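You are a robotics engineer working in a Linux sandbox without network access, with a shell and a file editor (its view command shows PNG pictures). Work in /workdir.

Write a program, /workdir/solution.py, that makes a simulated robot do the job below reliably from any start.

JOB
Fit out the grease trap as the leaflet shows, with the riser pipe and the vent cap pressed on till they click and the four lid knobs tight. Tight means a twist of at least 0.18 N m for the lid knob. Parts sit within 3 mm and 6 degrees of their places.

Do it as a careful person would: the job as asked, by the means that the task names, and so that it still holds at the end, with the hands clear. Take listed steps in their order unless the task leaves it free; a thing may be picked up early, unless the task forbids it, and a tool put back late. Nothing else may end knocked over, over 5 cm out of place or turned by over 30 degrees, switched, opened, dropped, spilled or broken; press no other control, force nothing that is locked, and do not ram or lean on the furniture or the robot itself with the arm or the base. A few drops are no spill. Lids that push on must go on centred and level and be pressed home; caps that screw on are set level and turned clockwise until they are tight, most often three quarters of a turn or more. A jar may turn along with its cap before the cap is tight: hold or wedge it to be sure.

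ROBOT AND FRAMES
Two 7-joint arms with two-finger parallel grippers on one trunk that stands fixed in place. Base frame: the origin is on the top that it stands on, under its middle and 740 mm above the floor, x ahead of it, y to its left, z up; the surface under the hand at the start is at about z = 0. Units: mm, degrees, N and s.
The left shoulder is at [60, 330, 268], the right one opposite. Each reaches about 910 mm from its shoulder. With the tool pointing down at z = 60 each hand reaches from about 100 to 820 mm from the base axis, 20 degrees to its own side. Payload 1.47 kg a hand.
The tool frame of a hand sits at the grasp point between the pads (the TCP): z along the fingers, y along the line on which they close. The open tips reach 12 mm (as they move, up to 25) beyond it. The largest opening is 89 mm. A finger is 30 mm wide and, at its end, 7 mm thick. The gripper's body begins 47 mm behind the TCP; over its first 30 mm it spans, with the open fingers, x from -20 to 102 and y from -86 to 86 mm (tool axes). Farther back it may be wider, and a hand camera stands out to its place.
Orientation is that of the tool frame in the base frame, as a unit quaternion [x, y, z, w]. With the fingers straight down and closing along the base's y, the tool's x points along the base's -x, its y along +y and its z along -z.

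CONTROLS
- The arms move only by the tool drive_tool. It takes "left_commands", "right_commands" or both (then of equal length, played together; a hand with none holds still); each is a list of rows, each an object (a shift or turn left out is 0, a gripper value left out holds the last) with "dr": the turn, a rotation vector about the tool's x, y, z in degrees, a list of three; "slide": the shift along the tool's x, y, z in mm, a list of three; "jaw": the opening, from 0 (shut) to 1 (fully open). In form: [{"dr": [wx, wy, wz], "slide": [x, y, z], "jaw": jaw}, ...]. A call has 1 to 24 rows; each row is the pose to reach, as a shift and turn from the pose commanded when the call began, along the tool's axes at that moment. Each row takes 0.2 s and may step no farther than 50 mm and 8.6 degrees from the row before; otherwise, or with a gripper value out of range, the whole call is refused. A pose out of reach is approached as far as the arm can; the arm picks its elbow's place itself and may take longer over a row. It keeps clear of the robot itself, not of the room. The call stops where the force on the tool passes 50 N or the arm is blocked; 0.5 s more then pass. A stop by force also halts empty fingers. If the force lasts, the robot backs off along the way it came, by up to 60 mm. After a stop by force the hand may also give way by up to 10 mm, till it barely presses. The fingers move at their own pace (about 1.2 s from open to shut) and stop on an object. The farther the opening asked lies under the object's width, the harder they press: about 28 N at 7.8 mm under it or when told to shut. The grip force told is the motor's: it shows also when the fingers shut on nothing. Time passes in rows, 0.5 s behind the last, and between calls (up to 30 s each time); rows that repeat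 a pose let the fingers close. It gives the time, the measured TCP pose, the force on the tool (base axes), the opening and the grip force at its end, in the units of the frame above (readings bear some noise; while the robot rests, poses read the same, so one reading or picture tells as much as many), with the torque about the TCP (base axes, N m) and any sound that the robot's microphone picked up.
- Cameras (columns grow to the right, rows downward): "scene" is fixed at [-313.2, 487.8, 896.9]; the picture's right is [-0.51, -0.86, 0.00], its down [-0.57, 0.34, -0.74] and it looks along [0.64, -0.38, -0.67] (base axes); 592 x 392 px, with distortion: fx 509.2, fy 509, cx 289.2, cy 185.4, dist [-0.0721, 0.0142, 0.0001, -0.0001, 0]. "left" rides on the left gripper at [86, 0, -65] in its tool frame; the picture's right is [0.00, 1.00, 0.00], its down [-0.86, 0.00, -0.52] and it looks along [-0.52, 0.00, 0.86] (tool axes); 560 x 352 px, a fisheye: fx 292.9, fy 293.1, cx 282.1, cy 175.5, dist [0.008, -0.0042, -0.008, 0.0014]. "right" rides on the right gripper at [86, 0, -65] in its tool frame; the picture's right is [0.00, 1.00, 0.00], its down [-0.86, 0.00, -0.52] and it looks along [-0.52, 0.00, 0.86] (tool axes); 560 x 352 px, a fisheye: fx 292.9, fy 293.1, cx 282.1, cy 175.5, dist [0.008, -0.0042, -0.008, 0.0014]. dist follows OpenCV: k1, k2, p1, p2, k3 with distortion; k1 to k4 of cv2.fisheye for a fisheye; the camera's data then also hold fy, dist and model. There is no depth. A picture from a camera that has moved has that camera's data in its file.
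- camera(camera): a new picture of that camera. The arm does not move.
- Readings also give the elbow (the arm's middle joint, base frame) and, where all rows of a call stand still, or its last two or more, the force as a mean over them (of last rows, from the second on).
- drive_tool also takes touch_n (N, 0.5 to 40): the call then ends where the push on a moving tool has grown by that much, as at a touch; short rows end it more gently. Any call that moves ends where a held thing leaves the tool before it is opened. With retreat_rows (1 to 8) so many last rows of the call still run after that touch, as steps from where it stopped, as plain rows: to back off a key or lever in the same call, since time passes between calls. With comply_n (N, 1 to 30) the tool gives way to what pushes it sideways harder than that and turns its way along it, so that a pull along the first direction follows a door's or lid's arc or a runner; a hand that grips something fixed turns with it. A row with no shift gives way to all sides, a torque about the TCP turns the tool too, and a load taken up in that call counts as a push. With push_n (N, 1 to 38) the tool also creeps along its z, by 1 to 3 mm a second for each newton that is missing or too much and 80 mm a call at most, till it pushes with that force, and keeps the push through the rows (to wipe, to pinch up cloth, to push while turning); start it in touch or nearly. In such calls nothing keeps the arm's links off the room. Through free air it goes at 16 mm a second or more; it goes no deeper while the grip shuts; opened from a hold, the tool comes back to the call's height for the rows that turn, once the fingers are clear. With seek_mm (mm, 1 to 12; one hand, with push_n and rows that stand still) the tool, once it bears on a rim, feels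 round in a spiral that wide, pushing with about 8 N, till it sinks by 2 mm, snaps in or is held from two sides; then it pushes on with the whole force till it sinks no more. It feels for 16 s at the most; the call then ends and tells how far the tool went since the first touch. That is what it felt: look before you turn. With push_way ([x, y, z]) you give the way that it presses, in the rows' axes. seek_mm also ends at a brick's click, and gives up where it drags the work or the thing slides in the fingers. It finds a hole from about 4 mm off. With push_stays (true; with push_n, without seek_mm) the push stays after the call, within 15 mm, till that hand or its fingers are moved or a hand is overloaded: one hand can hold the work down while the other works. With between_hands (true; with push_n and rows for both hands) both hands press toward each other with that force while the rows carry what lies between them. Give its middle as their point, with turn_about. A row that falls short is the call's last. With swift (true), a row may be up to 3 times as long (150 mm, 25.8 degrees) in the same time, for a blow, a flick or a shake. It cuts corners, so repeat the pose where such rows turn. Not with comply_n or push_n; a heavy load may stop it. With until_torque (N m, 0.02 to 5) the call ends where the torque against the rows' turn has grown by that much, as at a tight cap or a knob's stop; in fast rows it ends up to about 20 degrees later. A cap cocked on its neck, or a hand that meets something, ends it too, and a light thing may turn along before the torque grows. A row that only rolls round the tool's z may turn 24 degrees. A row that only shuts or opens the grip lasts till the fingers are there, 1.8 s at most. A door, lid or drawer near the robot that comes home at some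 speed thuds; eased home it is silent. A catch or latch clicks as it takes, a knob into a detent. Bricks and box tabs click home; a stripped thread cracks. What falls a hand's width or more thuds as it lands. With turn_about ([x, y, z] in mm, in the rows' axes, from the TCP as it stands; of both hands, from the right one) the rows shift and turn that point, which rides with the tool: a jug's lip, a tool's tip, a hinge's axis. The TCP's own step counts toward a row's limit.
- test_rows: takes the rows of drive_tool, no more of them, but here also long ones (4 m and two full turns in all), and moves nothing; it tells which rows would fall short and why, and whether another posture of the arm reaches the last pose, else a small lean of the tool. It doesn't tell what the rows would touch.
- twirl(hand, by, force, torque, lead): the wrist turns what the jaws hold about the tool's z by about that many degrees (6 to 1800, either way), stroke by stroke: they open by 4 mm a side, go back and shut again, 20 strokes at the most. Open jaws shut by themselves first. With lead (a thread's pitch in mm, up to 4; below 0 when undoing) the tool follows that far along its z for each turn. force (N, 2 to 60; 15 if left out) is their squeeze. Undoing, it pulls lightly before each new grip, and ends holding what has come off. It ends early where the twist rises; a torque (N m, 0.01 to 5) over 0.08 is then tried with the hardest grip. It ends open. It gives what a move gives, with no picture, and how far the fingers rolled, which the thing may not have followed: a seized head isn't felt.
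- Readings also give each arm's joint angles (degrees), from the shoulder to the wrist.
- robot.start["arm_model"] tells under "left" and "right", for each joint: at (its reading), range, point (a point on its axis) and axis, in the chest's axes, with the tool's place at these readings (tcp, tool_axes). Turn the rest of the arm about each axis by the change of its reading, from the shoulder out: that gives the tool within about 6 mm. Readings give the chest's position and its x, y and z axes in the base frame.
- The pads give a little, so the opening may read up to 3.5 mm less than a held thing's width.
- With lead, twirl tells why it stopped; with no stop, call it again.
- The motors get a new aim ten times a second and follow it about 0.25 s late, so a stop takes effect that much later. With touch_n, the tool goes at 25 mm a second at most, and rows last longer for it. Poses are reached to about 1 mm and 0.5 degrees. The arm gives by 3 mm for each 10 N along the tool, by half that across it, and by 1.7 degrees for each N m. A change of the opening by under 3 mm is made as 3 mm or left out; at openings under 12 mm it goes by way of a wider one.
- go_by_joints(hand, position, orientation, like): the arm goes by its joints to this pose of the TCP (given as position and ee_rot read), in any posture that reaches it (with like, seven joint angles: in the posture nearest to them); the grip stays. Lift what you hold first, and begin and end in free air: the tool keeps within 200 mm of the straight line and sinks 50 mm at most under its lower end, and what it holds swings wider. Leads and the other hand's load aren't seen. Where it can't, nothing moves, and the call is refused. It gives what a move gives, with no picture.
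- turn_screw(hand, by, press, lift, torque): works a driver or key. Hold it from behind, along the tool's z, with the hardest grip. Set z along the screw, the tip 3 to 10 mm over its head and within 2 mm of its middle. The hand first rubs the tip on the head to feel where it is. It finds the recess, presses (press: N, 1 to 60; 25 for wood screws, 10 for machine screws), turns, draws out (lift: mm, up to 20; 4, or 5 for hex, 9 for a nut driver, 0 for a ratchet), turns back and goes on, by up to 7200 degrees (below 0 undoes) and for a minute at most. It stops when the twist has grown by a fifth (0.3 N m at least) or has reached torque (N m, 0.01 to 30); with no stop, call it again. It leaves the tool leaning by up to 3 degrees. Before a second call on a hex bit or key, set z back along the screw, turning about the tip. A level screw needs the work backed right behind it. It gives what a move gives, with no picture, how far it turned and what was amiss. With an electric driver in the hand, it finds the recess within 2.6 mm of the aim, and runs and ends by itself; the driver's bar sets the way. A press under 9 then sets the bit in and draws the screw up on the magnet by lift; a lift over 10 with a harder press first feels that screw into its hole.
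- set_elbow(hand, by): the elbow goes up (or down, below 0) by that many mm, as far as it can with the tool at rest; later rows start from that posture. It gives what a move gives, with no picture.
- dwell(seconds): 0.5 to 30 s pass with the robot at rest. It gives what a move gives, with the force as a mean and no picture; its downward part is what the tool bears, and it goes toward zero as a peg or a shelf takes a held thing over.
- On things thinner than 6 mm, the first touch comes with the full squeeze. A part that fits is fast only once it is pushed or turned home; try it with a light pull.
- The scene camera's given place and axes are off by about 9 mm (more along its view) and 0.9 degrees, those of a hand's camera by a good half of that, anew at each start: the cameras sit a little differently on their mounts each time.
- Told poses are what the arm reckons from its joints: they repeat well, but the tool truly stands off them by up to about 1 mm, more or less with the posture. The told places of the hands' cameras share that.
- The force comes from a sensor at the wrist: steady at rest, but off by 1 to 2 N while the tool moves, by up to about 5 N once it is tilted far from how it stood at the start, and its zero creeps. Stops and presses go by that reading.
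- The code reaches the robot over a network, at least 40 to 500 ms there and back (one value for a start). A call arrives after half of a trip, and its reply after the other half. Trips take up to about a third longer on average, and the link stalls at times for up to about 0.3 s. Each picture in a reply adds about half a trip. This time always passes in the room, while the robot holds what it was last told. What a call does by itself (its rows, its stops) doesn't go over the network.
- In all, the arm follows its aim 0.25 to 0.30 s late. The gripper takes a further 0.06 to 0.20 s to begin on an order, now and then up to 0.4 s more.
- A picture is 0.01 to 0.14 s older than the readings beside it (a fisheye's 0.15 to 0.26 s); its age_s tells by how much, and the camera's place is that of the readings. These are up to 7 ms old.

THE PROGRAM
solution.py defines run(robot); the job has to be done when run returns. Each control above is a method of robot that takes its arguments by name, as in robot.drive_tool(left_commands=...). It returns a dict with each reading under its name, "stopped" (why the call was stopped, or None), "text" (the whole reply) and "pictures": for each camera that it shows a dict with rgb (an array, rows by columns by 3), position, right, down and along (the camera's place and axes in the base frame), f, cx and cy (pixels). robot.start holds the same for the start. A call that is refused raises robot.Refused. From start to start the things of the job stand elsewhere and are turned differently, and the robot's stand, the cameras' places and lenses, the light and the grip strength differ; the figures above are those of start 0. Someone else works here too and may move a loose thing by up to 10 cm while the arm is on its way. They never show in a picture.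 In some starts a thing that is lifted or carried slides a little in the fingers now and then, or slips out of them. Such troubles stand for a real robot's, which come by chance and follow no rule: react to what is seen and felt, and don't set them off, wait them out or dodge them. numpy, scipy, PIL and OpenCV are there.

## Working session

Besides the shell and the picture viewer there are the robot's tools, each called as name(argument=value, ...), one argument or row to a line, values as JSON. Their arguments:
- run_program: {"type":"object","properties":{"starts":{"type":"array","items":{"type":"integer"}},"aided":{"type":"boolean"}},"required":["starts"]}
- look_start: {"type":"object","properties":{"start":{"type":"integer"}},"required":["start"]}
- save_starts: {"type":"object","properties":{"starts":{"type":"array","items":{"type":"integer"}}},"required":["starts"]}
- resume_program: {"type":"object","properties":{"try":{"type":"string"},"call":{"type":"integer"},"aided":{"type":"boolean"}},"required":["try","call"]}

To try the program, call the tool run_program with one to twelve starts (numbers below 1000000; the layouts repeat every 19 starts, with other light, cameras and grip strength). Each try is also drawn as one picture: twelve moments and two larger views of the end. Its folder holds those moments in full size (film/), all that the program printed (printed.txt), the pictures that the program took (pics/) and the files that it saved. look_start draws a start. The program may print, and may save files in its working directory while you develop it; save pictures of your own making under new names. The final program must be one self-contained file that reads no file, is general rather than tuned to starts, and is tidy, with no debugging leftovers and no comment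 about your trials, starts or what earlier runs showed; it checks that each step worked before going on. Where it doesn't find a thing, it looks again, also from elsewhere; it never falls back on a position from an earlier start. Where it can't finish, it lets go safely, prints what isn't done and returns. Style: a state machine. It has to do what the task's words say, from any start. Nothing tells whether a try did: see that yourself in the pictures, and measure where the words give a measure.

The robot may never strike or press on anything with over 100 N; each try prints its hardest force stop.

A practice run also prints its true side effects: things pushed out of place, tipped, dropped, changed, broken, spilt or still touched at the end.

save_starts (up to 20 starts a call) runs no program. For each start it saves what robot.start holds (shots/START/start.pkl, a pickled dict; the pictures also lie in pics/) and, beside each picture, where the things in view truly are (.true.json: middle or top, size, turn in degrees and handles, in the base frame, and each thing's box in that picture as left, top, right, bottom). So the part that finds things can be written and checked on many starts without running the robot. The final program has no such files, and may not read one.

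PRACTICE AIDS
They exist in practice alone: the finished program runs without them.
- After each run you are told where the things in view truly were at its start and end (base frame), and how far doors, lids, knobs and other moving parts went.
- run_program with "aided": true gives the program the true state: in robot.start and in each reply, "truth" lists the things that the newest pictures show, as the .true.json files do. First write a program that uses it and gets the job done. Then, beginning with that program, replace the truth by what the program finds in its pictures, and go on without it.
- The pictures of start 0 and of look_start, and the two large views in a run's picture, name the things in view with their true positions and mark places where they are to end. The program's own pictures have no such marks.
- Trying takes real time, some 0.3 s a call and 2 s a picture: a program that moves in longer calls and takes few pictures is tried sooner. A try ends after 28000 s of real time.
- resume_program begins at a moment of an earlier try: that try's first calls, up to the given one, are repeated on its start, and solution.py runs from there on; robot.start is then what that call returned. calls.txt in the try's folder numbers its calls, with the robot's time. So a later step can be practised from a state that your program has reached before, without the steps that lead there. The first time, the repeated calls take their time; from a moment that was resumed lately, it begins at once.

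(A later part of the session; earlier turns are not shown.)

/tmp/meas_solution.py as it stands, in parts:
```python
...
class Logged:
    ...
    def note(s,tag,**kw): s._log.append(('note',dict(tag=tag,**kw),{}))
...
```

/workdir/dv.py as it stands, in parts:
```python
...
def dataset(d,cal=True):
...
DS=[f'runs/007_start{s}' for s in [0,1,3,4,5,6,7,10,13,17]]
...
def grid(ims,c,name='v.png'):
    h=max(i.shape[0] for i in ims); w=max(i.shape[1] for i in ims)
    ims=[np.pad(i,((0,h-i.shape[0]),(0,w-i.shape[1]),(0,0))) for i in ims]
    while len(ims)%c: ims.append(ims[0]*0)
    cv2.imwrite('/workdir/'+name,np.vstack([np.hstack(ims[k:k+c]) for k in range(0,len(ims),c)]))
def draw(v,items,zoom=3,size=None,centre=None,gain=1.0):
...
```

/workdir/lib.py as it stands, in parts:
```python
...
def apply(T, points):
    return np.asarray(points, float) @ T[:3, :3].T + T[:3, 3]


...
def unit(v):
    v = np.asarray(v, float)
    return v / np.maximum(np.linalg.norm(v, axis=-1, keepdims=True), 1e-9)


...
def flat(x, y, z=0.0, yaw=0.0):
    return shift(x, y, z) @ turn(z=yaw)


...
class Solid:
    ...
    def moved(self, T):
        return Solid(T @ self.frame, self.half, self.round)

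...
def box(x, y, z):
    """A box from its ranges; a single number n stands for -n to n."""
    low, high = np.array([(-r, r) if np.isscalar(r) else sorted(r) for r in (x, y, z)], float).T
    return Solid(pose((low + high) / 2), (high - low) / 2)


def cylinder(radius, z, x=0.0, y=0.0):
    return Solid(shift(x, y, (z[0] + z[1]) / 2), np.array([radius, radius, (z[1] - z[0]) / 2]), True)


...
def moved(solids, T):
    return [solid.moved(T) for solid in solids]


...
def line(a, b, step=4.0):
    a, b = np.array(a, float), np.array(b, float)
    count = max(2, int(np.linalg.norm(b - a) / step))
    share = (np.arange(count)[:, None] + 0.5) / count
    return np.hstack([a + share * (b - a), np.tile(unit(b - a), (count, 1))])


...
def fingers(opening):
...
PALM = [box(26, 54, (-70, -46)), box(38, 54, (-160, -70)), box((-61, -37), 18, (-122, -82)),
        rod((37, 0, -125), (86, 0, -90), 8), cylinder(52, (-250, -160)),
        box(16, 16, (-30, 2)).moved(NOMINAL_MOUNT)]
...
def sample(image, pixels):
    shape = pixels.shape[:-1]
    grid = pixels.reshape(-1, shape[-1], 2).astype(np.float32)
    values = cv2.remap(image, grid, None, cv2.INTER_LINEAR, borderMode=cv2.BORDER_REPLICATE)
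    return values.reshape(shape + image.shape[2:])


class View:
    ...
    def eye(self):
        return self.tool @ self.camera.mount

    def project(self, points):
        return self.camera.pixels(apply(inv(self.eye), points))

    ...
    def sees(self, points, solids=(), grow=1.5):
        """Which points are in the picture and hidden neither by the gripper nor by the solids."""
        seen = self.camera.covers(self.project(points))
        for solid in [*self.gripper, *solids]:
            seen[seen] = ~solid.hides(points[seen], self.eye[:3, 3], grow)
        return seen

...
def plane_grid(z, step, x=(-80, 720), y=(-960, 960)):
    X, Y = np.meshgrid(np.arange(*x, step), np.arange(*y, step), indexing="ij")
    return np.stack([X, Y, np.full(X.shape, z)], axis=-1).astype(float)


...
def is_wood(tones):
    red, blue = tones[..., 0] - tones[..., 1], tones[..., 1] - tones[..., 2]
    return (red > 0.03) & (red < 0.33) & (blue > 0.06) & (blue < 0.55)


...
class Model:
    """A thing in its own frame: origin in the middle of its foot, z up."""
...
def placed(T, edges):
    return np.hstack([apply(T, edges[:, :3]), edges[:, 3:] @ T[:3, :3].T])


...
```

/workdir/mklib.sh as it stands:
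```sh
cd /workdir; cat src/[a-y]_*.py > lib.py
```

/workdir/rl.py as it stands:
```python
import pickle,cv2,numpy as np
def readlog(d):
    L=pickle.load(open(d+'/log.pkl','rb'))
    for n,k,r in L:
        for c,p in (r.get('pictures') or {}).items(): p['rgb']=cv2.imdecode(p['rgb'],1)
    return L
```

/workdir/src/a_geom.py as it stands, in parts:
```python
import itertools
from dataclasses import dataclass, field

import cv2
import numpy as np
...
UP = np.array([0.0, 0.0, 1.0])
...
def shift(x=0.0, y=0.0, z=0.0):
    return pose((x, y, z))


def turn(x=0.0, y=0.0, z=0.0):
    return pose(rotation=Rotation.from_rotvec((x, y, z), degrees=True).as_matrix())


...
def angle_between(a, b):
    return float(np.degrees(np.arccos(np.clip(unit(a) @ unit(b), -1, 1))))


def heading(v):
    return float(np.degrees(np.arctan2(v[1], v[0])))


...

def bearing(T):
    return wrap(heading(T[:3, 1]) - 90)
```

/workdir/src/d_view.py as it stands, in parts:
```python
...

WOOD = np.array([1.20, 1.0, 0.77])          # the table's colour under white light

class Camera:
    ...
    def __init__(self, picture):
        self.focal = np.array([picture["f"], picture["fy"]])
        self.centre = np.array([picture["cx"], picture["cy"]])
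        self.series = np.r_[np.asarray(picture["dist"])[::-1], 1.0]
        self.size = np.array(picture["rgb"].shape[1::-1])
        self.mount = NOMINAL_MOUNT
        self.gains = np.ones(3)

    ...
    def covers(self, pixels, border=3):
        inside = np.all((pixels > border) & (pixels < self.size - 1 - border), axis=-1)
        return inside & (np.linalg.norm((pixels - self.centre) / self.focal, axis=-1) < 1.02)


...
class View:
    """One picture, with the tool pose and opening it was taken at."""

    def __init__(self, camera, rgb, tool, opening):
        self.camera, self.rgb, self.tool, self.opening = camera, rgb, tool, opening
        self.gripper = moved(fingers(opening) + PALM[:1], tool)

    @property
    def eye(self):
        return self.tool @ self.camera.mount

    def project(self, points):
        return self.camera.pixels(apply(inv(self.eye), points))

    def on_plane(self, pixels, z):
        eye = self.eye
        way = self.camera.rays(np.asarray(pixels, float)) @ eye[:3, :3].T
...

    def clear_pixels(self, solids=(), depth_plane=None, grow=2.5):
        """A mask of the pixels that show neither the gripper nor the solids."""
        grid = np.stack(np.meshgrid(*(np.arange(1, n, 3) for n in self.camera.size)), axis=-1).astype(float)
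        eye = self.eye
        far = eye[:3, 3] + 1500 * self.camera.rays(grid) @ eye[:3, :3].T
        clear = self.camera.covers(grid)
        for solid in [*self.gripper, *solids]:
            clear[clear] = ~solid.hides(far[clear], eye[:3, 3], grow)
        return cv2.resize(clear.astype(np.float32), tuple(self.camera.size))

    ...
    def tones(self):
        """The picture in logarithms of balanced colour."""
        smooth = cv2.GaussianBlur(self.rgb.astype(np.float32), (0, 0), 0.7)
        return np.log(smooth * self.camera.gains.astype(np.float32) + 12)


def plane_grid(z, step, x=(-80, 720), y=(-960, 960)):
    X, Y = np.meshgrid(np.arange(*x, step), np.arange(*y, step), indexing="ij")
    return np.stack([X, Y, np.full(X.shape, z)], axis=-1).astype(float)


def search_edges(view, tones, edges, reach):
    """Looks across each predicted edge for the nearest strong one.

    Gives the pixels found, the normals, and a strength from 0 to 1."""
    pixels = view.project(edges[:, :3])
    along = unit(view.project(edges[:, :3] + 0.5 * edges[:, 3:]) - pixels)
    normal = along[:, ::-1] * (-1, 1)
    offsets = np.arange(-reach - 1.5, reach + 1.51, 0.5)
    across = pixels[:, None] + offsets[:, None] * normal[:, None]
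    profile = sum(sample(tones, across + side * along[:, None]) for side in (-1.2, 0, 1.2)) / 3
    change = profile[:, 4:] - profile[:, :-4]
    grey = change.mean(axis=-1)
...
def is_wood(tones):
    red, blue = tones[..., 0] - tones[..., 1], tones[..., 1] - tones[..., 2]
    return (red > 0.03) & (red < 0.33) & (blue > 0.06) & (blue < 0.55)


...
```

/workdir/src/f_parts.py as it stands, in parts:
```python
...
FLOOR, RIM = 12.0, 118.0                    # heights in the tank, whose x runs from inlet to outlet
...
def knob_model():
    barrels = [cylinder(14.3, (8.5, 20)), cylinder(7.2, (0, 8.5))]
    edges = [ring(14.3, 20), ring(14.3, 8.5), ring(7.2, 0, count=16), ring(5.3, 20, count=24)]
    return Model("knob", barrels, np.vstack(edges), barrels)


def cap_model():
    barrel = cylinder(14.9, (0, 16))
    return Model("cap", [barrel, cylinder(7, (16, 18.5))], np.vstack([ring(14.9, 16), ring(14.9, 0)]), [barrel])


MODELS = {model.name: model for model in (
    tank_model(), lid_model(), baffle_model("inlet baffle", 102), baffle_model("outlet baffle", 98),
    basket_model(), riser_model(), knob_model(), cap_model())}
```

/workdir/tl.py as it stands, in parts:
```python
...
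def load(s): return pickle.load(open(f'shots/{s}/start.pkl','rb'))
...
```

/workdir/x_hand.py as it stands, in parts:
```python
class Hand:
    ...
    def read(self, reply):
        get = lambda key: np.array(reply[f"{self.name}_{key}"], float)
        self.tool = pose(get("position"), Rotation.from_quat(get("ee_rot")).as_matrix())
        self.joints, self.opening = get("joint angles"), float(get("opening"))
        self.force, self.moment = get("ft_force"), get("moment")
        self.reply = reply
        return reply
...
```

```bash
cd /workdir
cat > col.py <<'E'
from dv import *
NM={'grease trap tank':'tank','inlet baffle':'inlet baffle','outlet baffle':'outlet baffle','strainer basket':'basket','trap lid':'lid','riser pipe':'riser','lid knob':'knob','vent cap':'cap'}
rows={}
for d in DS:
    V,c,truth,_=dataset(d); S=[v for v in V if v.tag=='survey']
    out={}
    for t in truth:
        n=t['name']; C=np.array(t['centre']); top=t['foot_top_z'][1]
        if 'baffle' in n: P=[C[0],C[1],top-3]
        elif 'basket' in n: P=[C[0],C[1],top-1]
        elif 'lid board' in n: continue
        elif n=='trap lid': P=apply(flat(C[0],C[1],21,t['yaw']),(0,50,0))
        elif n=='lid knob': P=[C[0]+9,C[1],top-3]
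        elif 'parts board' in n: P=apply(flat(C[0],C[1],8,t['yaw']),(20,-70,0))
        elif 'leaflet' in n: P=[C[0]-80,C[1]+100,30]
        elif 'tank' in n: P=apply(flat(C[0],C[1],118,t['yaw']),(0,84,0))
        else: P=C
        P=np.array([P],float)
        for v in S:
            if v.sees(P)[0] and unit(v.eye[:3,3]-P[0])[2]>0.7:
                x=sample(v.tones,v.project(P)[None])[0,0]
                g=plane_grid(0,12,(0,640),(-450,450)).reshape(-1,3); w=sample(v.tones,v.project(g[v.sees(g)])[None])[0]; w=np.median(w[is_wood(w)][:,1]) if is_wood(w).any() else np.nan
                out.setdefault(n,[]).append([x[0]-x[1],x[1]-x[2],x[1],x[1]-w])
                out.setdefault('wood level',[]).append([0,0,w,0])
    for n,a in out.items(): rows.setdefault(n,[]).append(np.nanmedian(a,0))
for n,a in rows.items():
    a=np.array(a); print(n.ljust(20),'min',a.min(0),'med',np.median(a,0),'max',a.max(0))
E
python3 col.py 2>&1 | grep -v Warn; python3 - <<'E'
import pickle,numpy as np
s=pickle.load(open('/workdir/shots/0/start.pkl','rb'))
m=s['arm_model']['left']
for k in m: print(k,np.round(m[k],1).tolist())
E
```

```text
grease trap tank     min [0.05 0.05 5.38 0.17] med [0.07 0.08 5.48 0.34] max [0.11 0.11 5.58 0.44]
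wood level           min [0.   0.   5.04 0.  ] med [0.   0.   5.17 0.  ] max [0.   0.   5.23 0.  ]
inlet baffle         min [ 0.8   0.12  4.41 -0.72] med [ 0.93  0.14  4.53 -0.65] max [ 1.01  0.15  4.74 -0.45]
outlet baffle        min [-0.32 -0.4   4.76 -0.33] med [-0.28 -0.38  4.89 -0.29] max [-0.2  -0.32  5.03 -0.15]
strainer basket      min [0.2  0.85 5.27 0.11] med [0.25 0.96 5.31 0.19] max [0.29 1.11 5.5  0.24]
trap lid             min [ 0.05  0.07  5.11 -0.  ] med [0.07 0.11 5.35 0.21] max [0.09 0.12 5.45 0.3 ]
riser pipe           min [ 0.05  0.06  4.57 -0.58] med [ 0.06  0.08  5.13 -0.04] max [0.07 0.11 5.21 0.01]
lid knob             min [ 0.08  0.08  4.26 -0.91] med [ 0.08  0.1   4.4  -0.77] max [ 0.11  0.15  4.56 -0.54]
vent cap             min [-0.25 -0.38  4.64 -0.46] med [-0.2  -0.31  4.93 -0.25] max [-0.17 -0.3   5.05 -0.21]
leaflet              min [ 0.09  0.15  4.43 -0.65] med [ 0.1   0.16  4.62 -0.54] max [ 0.11  0.17  4.76 -0.48]
trap parts board     min [-0.2  -0.    4.61 -0.43] med [-0.15  0.2   4.95 -0.19] max [-0.14  0.21  5.05 -0.14]
at [69.8, -54.6, -38.4, 130.0, -30.5, 96.5, -138.7]
range [[-175.0, 175.0], [-116.0, 118.0], [-175.0, 175.0], [-3.0, 181.0], [-175.0, 175.0], [-95.0, 178.0], [-175.0, 175.0]]
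point [[60.0, 330.0, 0.0], [60.0, 330.0, 0.0], [-22.4, 554.2, 169.7], [16.4, 543.1, 203.2], [292.5, 354.0, 309.7], [292.5, 354.0, 309.7], [349.8, 303.5, 213.0]]
axis [[0.0, 0.0, -1.0], [0.9, 0.3, 0.0], [0.3, -0.8, -0.6], [0.6, 0.6, -0.5], [-0.7, 0.7, -0.1], [0.7, 0.8, -0.0], [-0.0, 0.0, 1.0]]Traceback (most recent call last):
  File "<stdin>", line 4, in <module>
    return _wrapfunc(a, 'round', decimals=decimals, out=out)
    return _wrapit(obj, method, *args, **kwds)
    result = getattr(arr, method)(*args, **kwds)
numpy._core._exceptions._UFuncOutputCastingError: Cannot cast ufunc 'multiply' output from dtype('float64') to dtype('bool') with casting rule 'same_kind'
```

```bash
cd /workdir && python3 - <<'E'
from dv import *
ims=[]
for d in DS:
    V,c,truth,_=dataset(d)
    t=[t for t in truth if t['name']=='riser pipe'][0]
    C=[v for v in V if v.tag=='close' and 'riser' in str(v.note.get('thing'))]
    print(d,t['centre'],t['yaw'],t['tilt'],t['size'],len(C))
    for v in C[:2]: ims.append(draw(v,[],2.6,(120,120),v.project(np.array([t['centre']],float))[0],1.3))
grid(ims,6)
E
```

```text
runs/007_start0 [317.0, 165.0, 34.0] -78.0 0 [40.0, 38.0, 52.0] 2
runs/007_start1 [256.0, 762.0, 19.0] 91.0 92 [40.0, 38.0, 52.0] 2
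runs/007_start3 [478.0, 150.0, 27.0] -122.0 92 [40.0, 38.0, 52.0] 2
runs/007_start4 [418.0, -74.0, 19.0] -4.0 92 [40.0, 38.0, 52.0] 2
runs/007_start5 [114.0, 180.0, 23.0] 55.0 83 [40.0, 38.0, 52.0] 0
runs/007_start6 [167.0, 481.0, 19.0] 121.0 92 [40.0, 38.0, 52.0] 2
runs/007_start7 [523.0, 45.0, 26.0] 63.0 94 [40.0, 38.0, 52.0] 1
runs/007_start10 [278.0, 149.0, 27.0] 1.0 92 [40.0, 38.0, 52.0] 2
runs/007_start13 [340.0, 655.0, 19.0] 132.0 92 [40.0, 38.0, 52.0] 2
runs/007_start17 [501.0, 451.0, 19.0] -158.0 92 [40.0, 38.0, 52.0] 2
```

View /workdir/v.png

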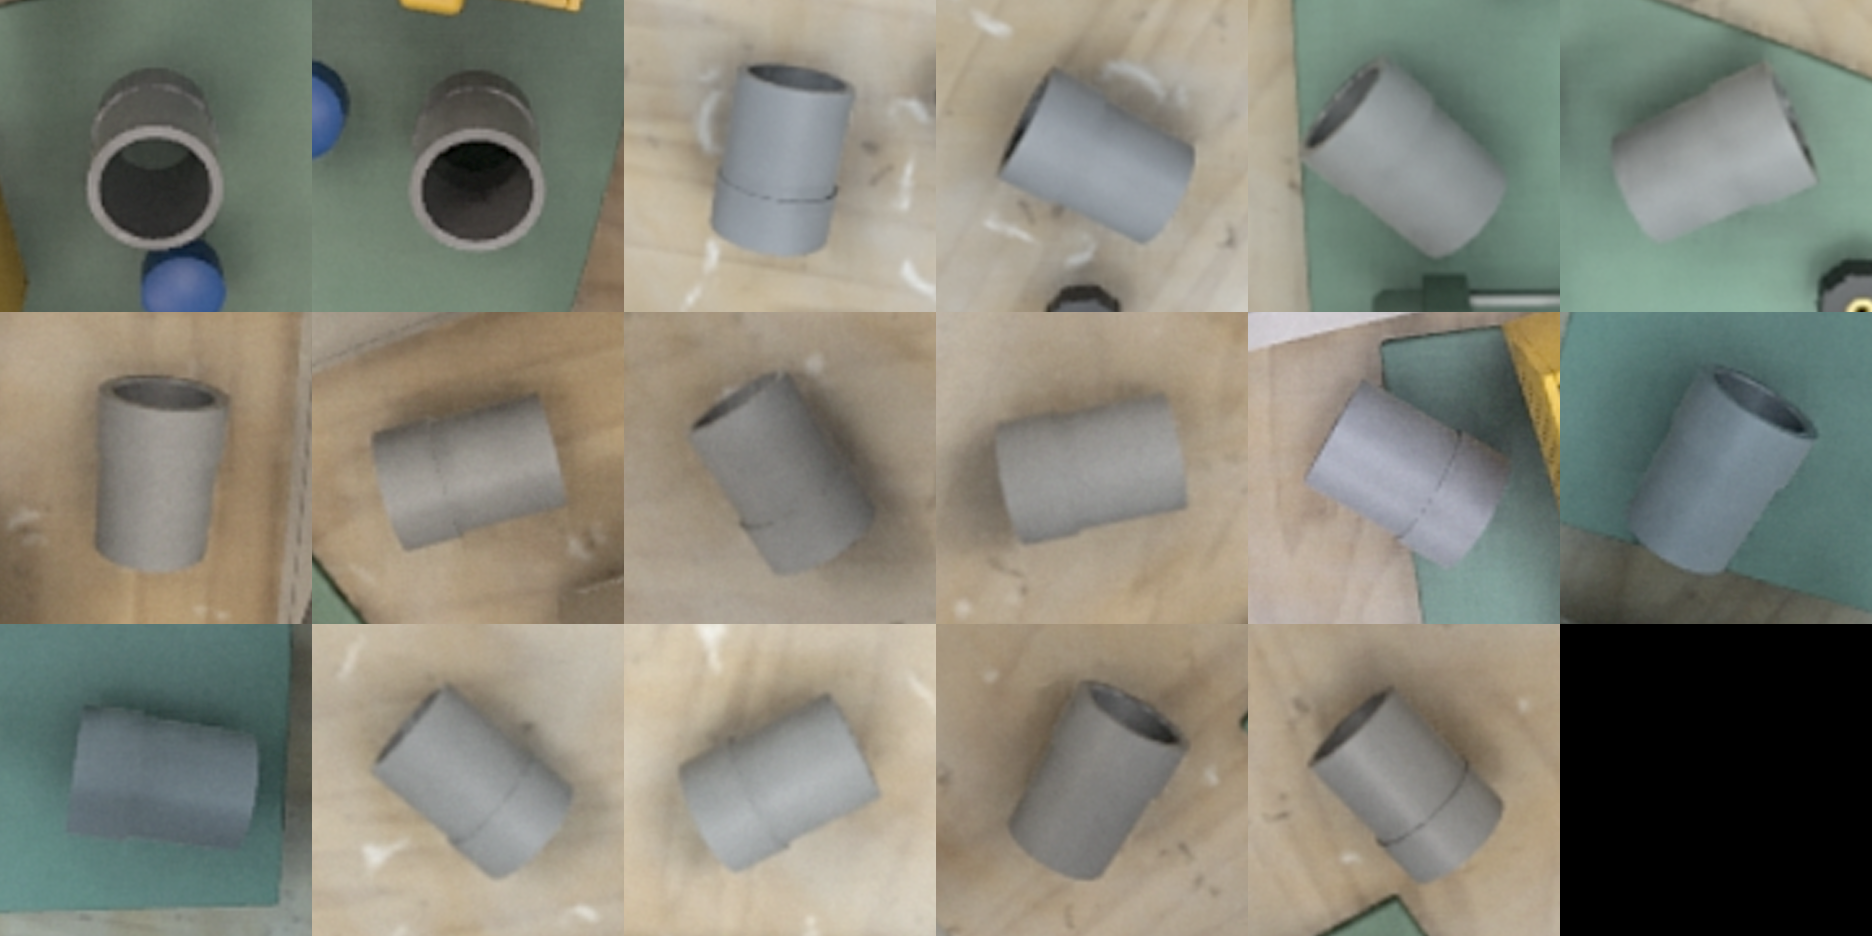

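```bash
cd /workdir && python3 - <<'E'
import re
s=open('src/d_view.py').read()
s=s.replace("WOOD = np.array([1.20, 1.0, 0.77]) ","WOOD = np.array([1.125, 1.0, 0.845])")
s=s.replace("return (red > 0.03) & (red < 0.33) & (blue > 0.06) & (blue < 0.55)","return (red > -0.03) & (red < 0.27) & (blue > -0.02) & (blue < 0.47)")
open('src/d_view.py','w').write(s)
import pickle,glob,numpy as np
for f in glob.glob('runs/*/cal.pkl'):
    c=pickle.load(open(f,'rb'))
    pickle.dump({h:(m,g*np.array([1.125,1,0.845])/np.array([1.2,1,0.77])) for h,(m,g) in c.items()},open(f,'wb'))
E
cat > om.py <<'E'
from dv import *
ims=[]
for d in [DS[i] for i in map(int,sys.argv[1:])]:
    V,c,truth,_=dataset(d); S=[v for v in V if v.tag=='survey']
    g=plane_grid(18,2.5); acc=[];W=[]
    for v in S:
        px=v.project(g); t=sample(v.tones,px); w=(sample(v.clear_pixels(),px)>0.99)&(unit(v.eye[:3,3]-g)[...,2]>0.5)
        acc.append(np.where(w[...,None],t,np.nan))
    a=np.array(acc); import warnings; warnings.simplefilter('ignore')
    m=np.nanmedian(a,0); warm=np.nanmedian(a[...,0]-a[...,2],0)
    rgb=np.nan_to_num(np.exp(m)-12).clip(0,255).astype(np.uint8)[...,::-1]
    w=cv2.applyColorMap(np.nan_to_num((warm+0.15)/0.5*255).clip(0,255).astype(np.uint8),cv2.COLORMAP_JET)
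    ims+=[rgb[::-1,::-1],w[::-1,::-1]]
grid(ims,2)
E
python3 om.py 1 3 4 6 7
```

```text
(no output)
```

View /workdir/v.png

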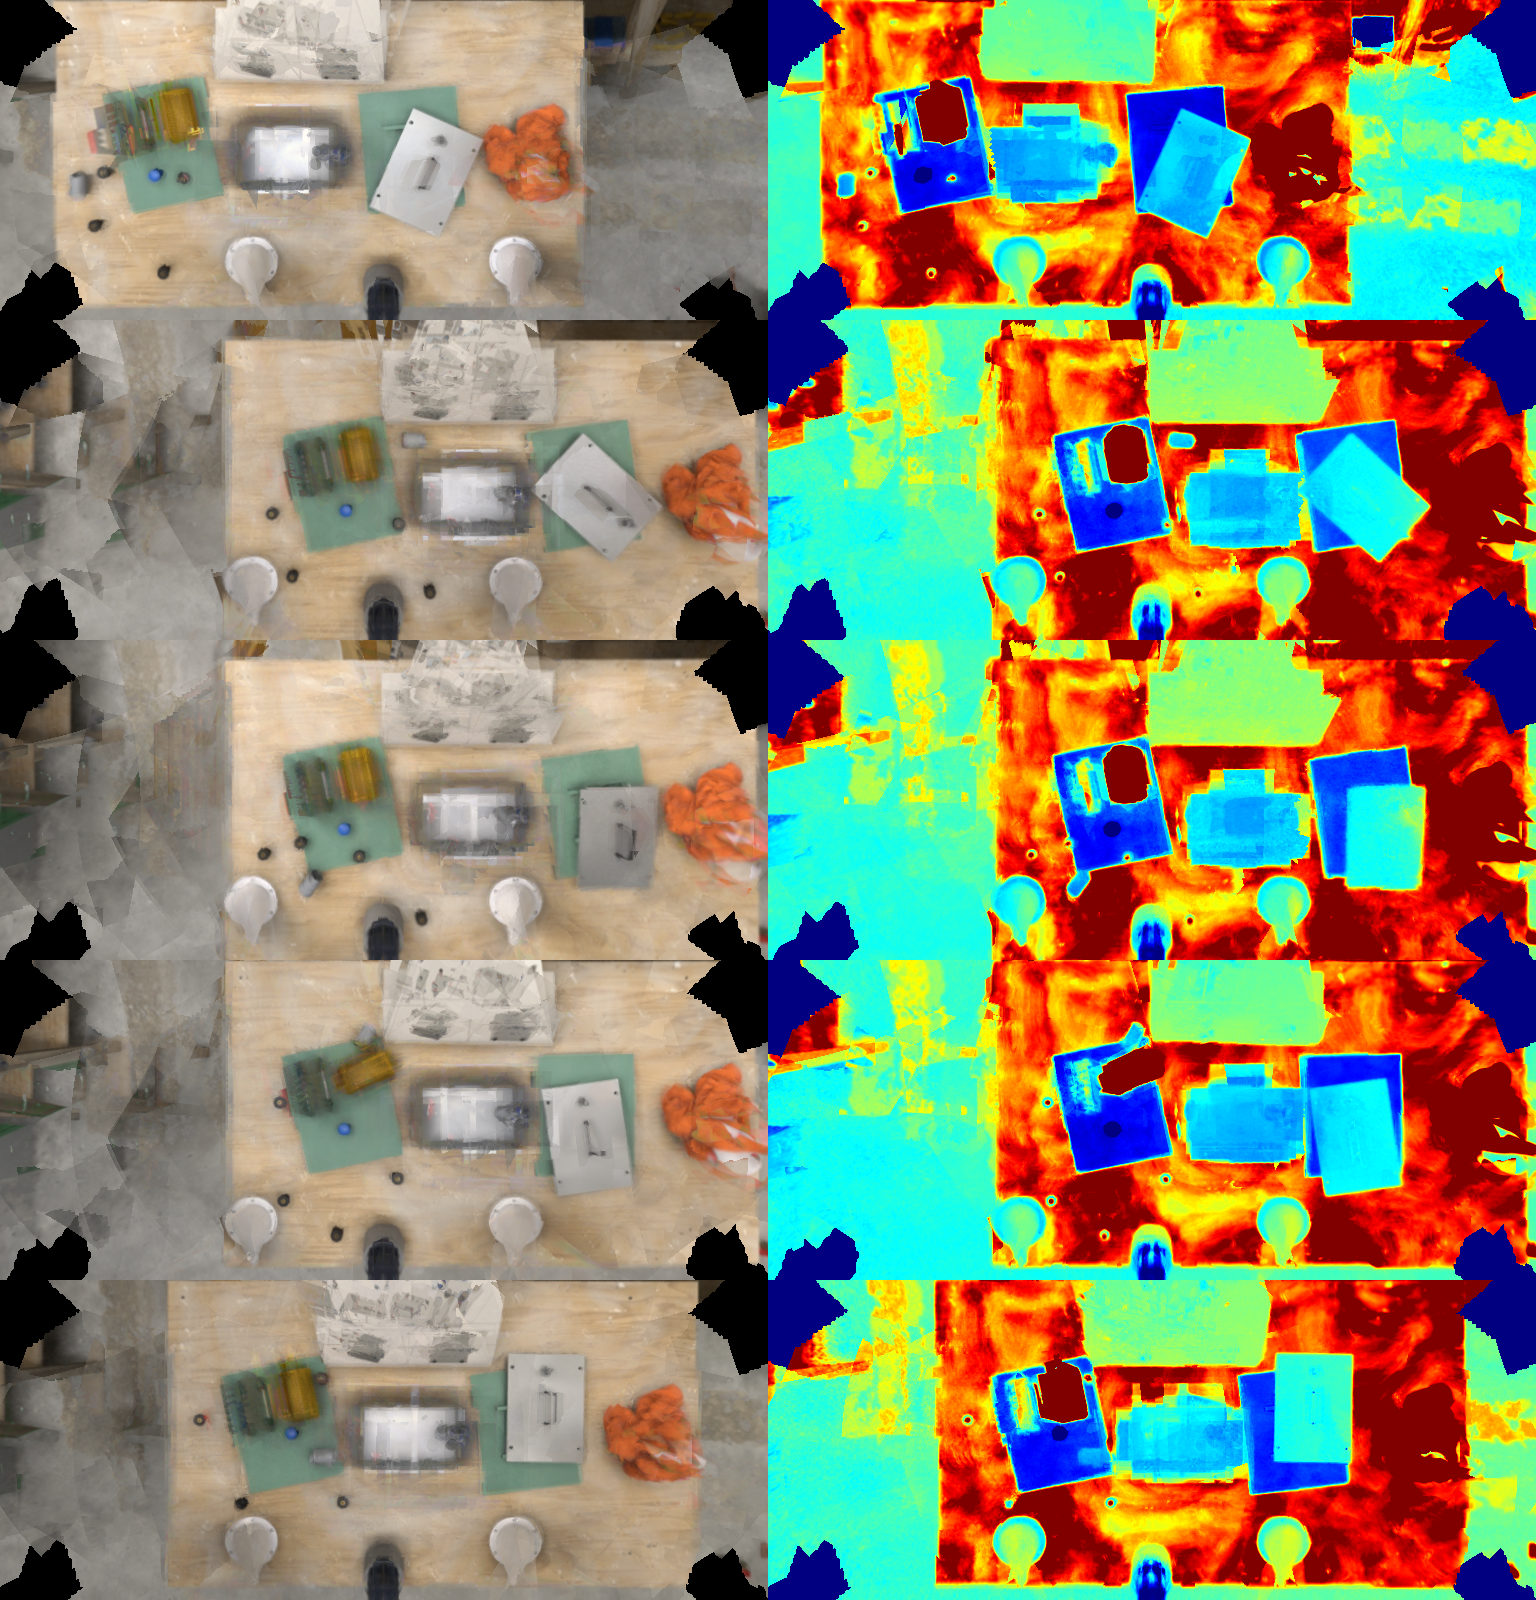

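```bash
cd /workdir && python3 - <<'E'
s=open('src/a_geom.py').read()
s=s.replace("from dataclasses import dataclass, field\n","from dataclasses import dataclass, field\nfrom functools import cached_property\n")
s=s.replace('''def heading(v):''','''def ramp(value, low, high):
    return np.clip((value - low) / (high - low), 0, 1)


def heading(v):''')
s=s.replace('''def bearing(T):''','''def tilt(T):
    return angle_between(T[:3, 2], UP)


def bearing(T):''')
open('src/a_geom.py','w').write(s)
s=open('src/d_view.py').read()
s=s.replace('''    @property
    def tones(self):''','''    @cached_property
    def tones(self):''')
s=s.replace('''    def __init__(self, camera, rgb, tool, opening):
        self.camera, self.rgb, self.tool, self.opening = camera, rgb, tool, opening
        self.gripper = moved(fingers(opening) + PALM[:1], tool)
''','''    def __init__(self, camera, rgb, tool, opening, load=()):
        self.camera, self.rgb, self.tool, self.opening = camera, rgb, tool, opening
        self.gripper = moved(fingers(opening) + PALM[:1] + list(load), tool)
''')
s=s.replace("def clear_pixels(self, solids=(), depth_plane=None, grow=2.5):","def clear_pixels(self, solids=(), grow=2.5):")
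s=s.replace('''        return np.log(smooth * self.camera.gains.astype(np.float32) + 12)
''','''        return np.log(smooth * self.camera.gains.astype(np.float32) + 12)

    def share(self, colour):
        """How far each pixel has the named colour, from 0 to 1."""
        level = self.tones[..., 1]
        red, yellow = self.tones[..., 0] - level, level - self.tones[..., 2]
        plain = ramp(red, -0.15, -0.08) * ramp(yellow, -0.25, -0.15)
        return {
            "red": lambda: ramp(red, 0.35, 0.6) * ramp(yellow, 0.35, 0.2),
            "orange": lambda: ramp(red, 0.4, 0.55) * ramp(yellow, 0.25, 0.4),
            "yellow": lambda: ramp(yellow, 0.45, 0.65) * ramp(red, 0.55, 0.4),
            "green": lambda: ramp(red, -0.08, -0.15) * ramp(yellow, -0.08, 0),
            "blue": lambda: ramp(yellow, -0.15, -0.3),
            "wood": lambda: ramp(red + yellow, 0.1, 0.17) * ramp(red, 0.4, 0.3) * ramp(yellow, 0.6, 0.45),
            "paper": lambda: ramp(red + yellow, 0.22, 0.14) * plain,
            "grey": lambda: ramp(red + yellow, 0.16, 0.08) * plain,
            "black": lambda: ramp(np.percentile(level[::4, ::4], 70) - level, 0.25, 0.8) * plain * ramp(yellow, 0.6, 0.4),
        }[colour]().astype(np.float32)
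''')
open('src/d_view.py','w').write(s)
E
cat > src/g_find.py <<'E'


# ---------------------------------------------------------------------------
# Finding things
# ---------------------------------------------------------------------------

CELL = 3.0


@dataclass
class Sign:
    """How a thing in one attitude shows from above: a patch of colour at some height."""
    colour: str
    height: float
    half: tuple                     # half the patch's length and width, or its radius
    attitudes: list                 # the thing's poses that give this patch, seen from its middle on the ground


def on_side(length, radius, angle=90):
    return shift(z=radius) @ turn(y=angle) @ shift(z=-length / 2)


def both_ways(T):
    return [T, turn(z=180) @ T]


def round_attitudes(length, radius, count):
    return [np.eye(4), on_side(length, length / 2, 180)] + [turn(z=360 * k / count) @ on_side(length, radius) for k in range(count)]


SIGNS = {
    "tank": [Sign("grey", RIM, (135, 96), both_ways(np.eye(4)))],
    "lid": [Sign("grey", 18, (135, 96), both_ways(shift(z=15)))],
    "leaflet": [Sign("paper", 0, (45, 210), both_ways(shift(x=-45)))],
    "inlet baffle": [Sign("red", 98, (7, 27), [np.eye(4)])],
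    "outlet baffle": [Sign("blue", 94, (7, 27), [np.eye(4)])],
    "basket": [Sign("yellow", 60, (34, 64), [np.eye(4)])],
    "riser": [Sign("grey", 20, (27, 20), both_ways(on_side(52, 19.3))),
              Sign("grey", 45, (21,), [np.eye(4), on_side(52, 26, 180)])],
    "knob": [Sign("black", 14, (15,), round_attitudes(20, 13.5, 8))],
    "cap": [Sign("blue", 12, (16,), round_attitudes(19, 15, 8))],
}


def overhead(views, colour, z, masks):
    """The mean share of a colour on the plane at height z, and how well each cell was seen."""
    grid = plane_grid(z, CELL)
    total, weight = np.zeros((2,) + grid.shape[:2], np.float32)
    for view, mask in zip(views, masks):
        pixels = view.project(grid)
        seen = ramp(sample(mask, pixels), 0.8, 1) * ramp(unit(view.eye[:3, 3] - grid)[..., 2], 0.4, 0.8)
        seen *= view.camera.covers(pixels)
        total += seen * sample(view.share(colour), pixels)
        weight += seen
    return total / (weight + 1e-3), np.minimum(weight, 1)


def patch_kernels(half, yaw, border):
    """The inside of a patch and a border around it, on the overhead grid."""
    n = int((np.linalg.norm(half) + 1.5 * border + 3) / CELL)
    cells = np.stack(np.mgrid[-n:n + 1, -n:n + 1, 0:1], axis=-1)[:, :, 0] * CELL
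    shape = cylinder(half[0], (-999, 999)) if len(half) == 1 else box(*half, 999).moved(turn(z=yaw))
    distance = shape.distance(cells)
    inside = ramp(distance, 1, -2) * (distance > -2 * border)
    around = ramp(distance, 0, 3) * (distance < border + 2)
    return [(kernel / kernel.sum()).astype(np.float32) for kernel in (inside, around)]


def spot(sign, views, masks, ground, count):
    """The likeliest places of a sign, as pairs of a score and the pose of the patch's middle on the ground."""
    share, seen = overhead(views, sign.colour, ground + sign.height, masks)
    border = 8 if max(sign.half) < 40 else 14
    yaws = [0] if len(sign.half) == 1 else np.arange(0, 180, 10 if max(sign.half) < 40 else 4)
    scores = []
    for yaw in yaws:
        inside, around = ([cv2.filter2D(image, -1, kernel, borderType=cv2.BORDER_CONSTANT) for image in (share * seen, seen)]
                          for kernel in patch_kernels(sign.half, yaw, border))
        scores.append(inside[0] / np.maximum(inside[1], 0.6) - (around[0] + 0.02) / (around[1] + 0.04))
    best, which = np.max(scores, axis=0), np.argmax(scores, axis=0)
    grid, places = plane_grid(ground, CELL), []
    for _ in range(count):
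        cell = np.unravel_index(best.argmax(), best.shape)
        places.append((float(best[cell]), flat(*grid[cell], yaws[which[cell]])))
        best[np.linalg.norm(grid - grid[cell], axis=-1) < 1.6 * min(sign.half[0], 20) + 8] = -1
    return places
E
python3 - <<'E'
s=open('/workdir/src/f_parts.py').read()
s=s.replace('''MODELS = {''','''def leaflet_model():
    """The leaflet's stand; its origin is the middle of the front foot, and it leans back along x."""
    lean = turn(y=28)
    solids = [box((0, 3), 210, (0, 300)).moved(lean), box((20, 193), 210, (0, 35)), box((70, 193), 210, (0, 130)),
              box((110, 170), 210, (0, 205))]
    edges = [line((0, -210, 0.5), (0, 210, 0.5), 6)] + [line((0, y, 0), (0, y, 300), 6) for y in (-210, 210)]
    return Model("leaflet", solids, placed(lean, np.vstack(edges)))


MODELS = {''').replace("knob_model(), cap_model())","knob_model(), cap_model(), leaflet_model())")
open('/workdir/src/f_parts.py','w').write(s)
E
cat >> dv.py <<'E'
NM={'grease trap tank':'tank','inlet baffle':'inlet baffle','outlet baffle':'outlet baffle','strainer basket':'basket','trap lid':'lid','riser pipe':'riser','lid knob':'knob','vent cap':'cap','leaflet':'leaflet'}
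E
cat > det1.py <<'E'
from dv import *
FIX=[cylinder(50,(0,330),60,s*330) for s in(-1,1)]+[cylinder(64,(0,12),60,s*330) for s in(-1,1)]+[cylinder(48,(0,85)),box((-100,75),30,(80,110))]
for d in DS:
    V,c,truth,_=dataset(d); S=[v for v in V if v.tag=='survey']
    t0=time.time(); masks=[v.clear_pixels(FIX) for v in S]; print(d)
    for n,signs in SIGNS.items():
        tr=np.array([t['centre'][:2] for t in truth if NM.get(t['name'])==n])
        if n=='leaflet': tr[:,0]-=96.5-45
        for sg in signs:
            P=spot(sg,S,masks,0 if n in('tank','leaflet') else 4,6 if n=='knob' else 3)
            print('  ',n.ljust(14),' '.join('%.2f/%d'%(s,np.linalg.norm(tr-T[:2,3],axis=1).min()) for s,T in P),end=';' if n not in ('outlet baffle','cap') else '\n')
    print('   time',round(time.time()-t0,1))
E
python3 det1.py | sed 's/  */ /g'
```

```text
runs/007_start0
 tank 0.81/1 0.47/42 0.47/42; lid 0.77/1 0.42/41 0.42/39; leaflet 0.43/3 0.40/39 0.38/790; inlet baffle 0.72/1 0.58/1147 0.42/1127; outlet baffle 0.75/2 0.40/19 0.36/23
 basket 0.55/1 0.39/39 0.38/39; riser 0.48/409 0.47/396 0.46/544; riser 0.57/1 0.33/973 0.30/956; knob 0.62/3 0.46/2 0.43/905 0.38/1 0.36/1091 0.33/521; cap 0.75/1 0.12/549 0.11/149
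 time 9.8
runs/007_start1
 tank 0.81/1 0.49/42 0.48/42; lid 0.86/2 0.45/39 0.45/43; leaflet 0.47/0 0.37/42 0.36/42; inlet baffle 0.79/1 0.42/20 0.38/22; outlet baffle 0.81/1 0.46/20 0.41/22
 basket 0.69/279 0.62/1 0.54/280; riser 0.74/3 0.47/867 0.46/890; riser 0.56/461 0.49/474 0.43/447; knob 0.74/2 0.69/1 0.50/252 0.47/2 0.46/1262 0.43/3; cap 0.82/1 0.35/1181 0.35/1177
 time 10.4
runs/007_start3
 tank 0.80/1 0.48/41 0.48/43; lid 0.80/2 0.46/42 0.46/42; leaflet 0.48/4 0.40/847 0.40/40; inlet baffle 0.74/1 0.68/1078 0.46/1059; outlet baffle 0.75/2 0.41/20 0.37/22
 basket 0.57/3 0.39/41 0.36/42; riser 0.69/3 0.46/568 0.45/796; riser 0.40/241 0.39/9 0.30/1050; knob 0.46/2 0.41/0 0.40/990 0.39/506 0.39/3 0.37/676; cap 0.81/0 0.12/147 0.10/172
 time 10.3
runs/007_start4
 tank 0.79/1 0.47/42 0.46/42; lid 0.80/2 0.44/37 0.41/43; leaflet 0.48/2 0.40/42 0.39/42; inlet baffle 0.76/1 0.43/266 0.38/20; outlet baffle 0.78/1 0.40/20 0.39/22
 basket 0.62/2 0.37/38 0.36/41; riser 0.66/1 0.46/430 0.46/556; riser 0.53/1015 0.37/3 0.34/562; knob 0.75/4 0.71/4 0.52/2 0.44/721 0.44/2 0.41/727; cap 0.80/1 0.11/99 0.09/188
 time 10.2
runs/007_start5
 tank 0.87/1 0.48/42 0.46/42; lid 0.72/10 0.40/52 0.39/32; leaflet 0.47/0 0.39/42 0.39/42; inlet baffle 0.78/0 0.43/263 0.39/21; outlet baffle 0.79/1 0.43/20 0.39/23
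 basket 0.61/2 0.36/38 0.35/41; riser 0.69/3 0.46/1178 0.45/1188; riser 0.51/7 0.32/1136 0.32/173; knob 0.79/4 0.67/3 0.64/3 0.55/4 0.52/855 0.44/93; cap 0.78/2 0.11/94 0.09/166
 time 9.9
runs/007_start6
 tank 0.78/2 0.49/40 0.45/44; lid 0.74/7 0.48/541 0.48/592; leaflet 0.49/2 0.41/40 0.40/44; inlet baffle 0.76/3 0.51/1485 0.39/18; outlet baffle 0.75/1 0.42/22 0.39/20
 basket 0.62/1 0.46/261 0.43/271; riser 0.59/1 0.58/557 0.47/805; riser 0.55/580 0.41/569 0.38/533; knob 0.76/1 0.69/2 0.63/6 0.46/1252 0.39/1216 0.35/2; cap 0.81/3 0.37/1178 0.24/1178
 time 10.0
runs/007_start7
 tank 0.77/1 0.49/42 0.48/42; lid 0.81/1 0.39/41 0.39/56; leaflet 0.47/1 0.41/41 0.37/83; inlet baffle 0.77/0 0.59/1057 0.51/1038; outlet baffle 0.79/1 0.42/20 0.39/22
 basket 0.65/1 0.40/39 0.39/41; riser 0.55/0 0.51/990 0.48/628; riser 0.46/4 0.39/990 0.35/248; knob 0.75/4 0.70/1 0.56/932 0.49/1 0.38/700 0.32/571; cap 0.80/2 0.11/98 0.09/129
 time 10.2
runs/007_start10
 tank 0.70/1 0.42/398 0.41/343; lid 0.85/2 0.43/44 0.43/40; leaflet 0.44/3 0.40/39 0.38/789; inlet baffle 0.72/1 0.50/1152 0.49/1132; outlet baffle 0.75/1 0.39/20 0.36/22
 basket 0.58/4 0.40/39 0.40/38; riser 0.59/1 0.47/479 0.46/379; riser 0.49/4 0.37/971 0.34/558; knob 0.68/1 0.47/2 0.40/973 0.36/2 0.34/1019 0.34/485; cap 0.68/1 0.15/535 0.12/132
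 time 10.2
runs/007_start13
 tank 0.85/1 0.46/42 0.45/413; lid 0.79/1 0.43/39 0.42/41; leaflet 0.46/2 0.43/837 0.43/808; inlet baffle 0.81/1 0.58/1339 0.45/21; outlet baffle 0.78/1 0.43/20 0.40/22
 basket 0.57/317 0.53/305 0.53/1; riser 0.75/1 0.48/553 0.45/1029; riser 0.46/7 0.40/370 0.38/378; knob 0.72/3 0.59/3 0.50/1171 0.47/1043 0.45/2 0.44/1248; cap 0.81/2 0.46/1047 0.41/1060
 time 9.9
runs/007_start17
 tank 0.86/1 0.45/43 0.41/41; lid 0.84/2 0.41/50 0.40/1200; leaflet 0.44/1 0.41/42 0.37/42; inlet baffle 0.72/0 0.51/1153 0.50/1132; outlet baffle 0.75/1 0.39/20 0.36/22
 basket 0.56/4 0.39/39 0.39/38; riser 0.76/2 0.47/689 0.47/596; riser 0.40/8 0.32/326 0.31/273; knob 0.56/3 0.53/4 0.49/3 0.42/1 0.40/1025 0.33/581; cap 0.80/2 0.14/572 0.11/155
 time 10.1
```

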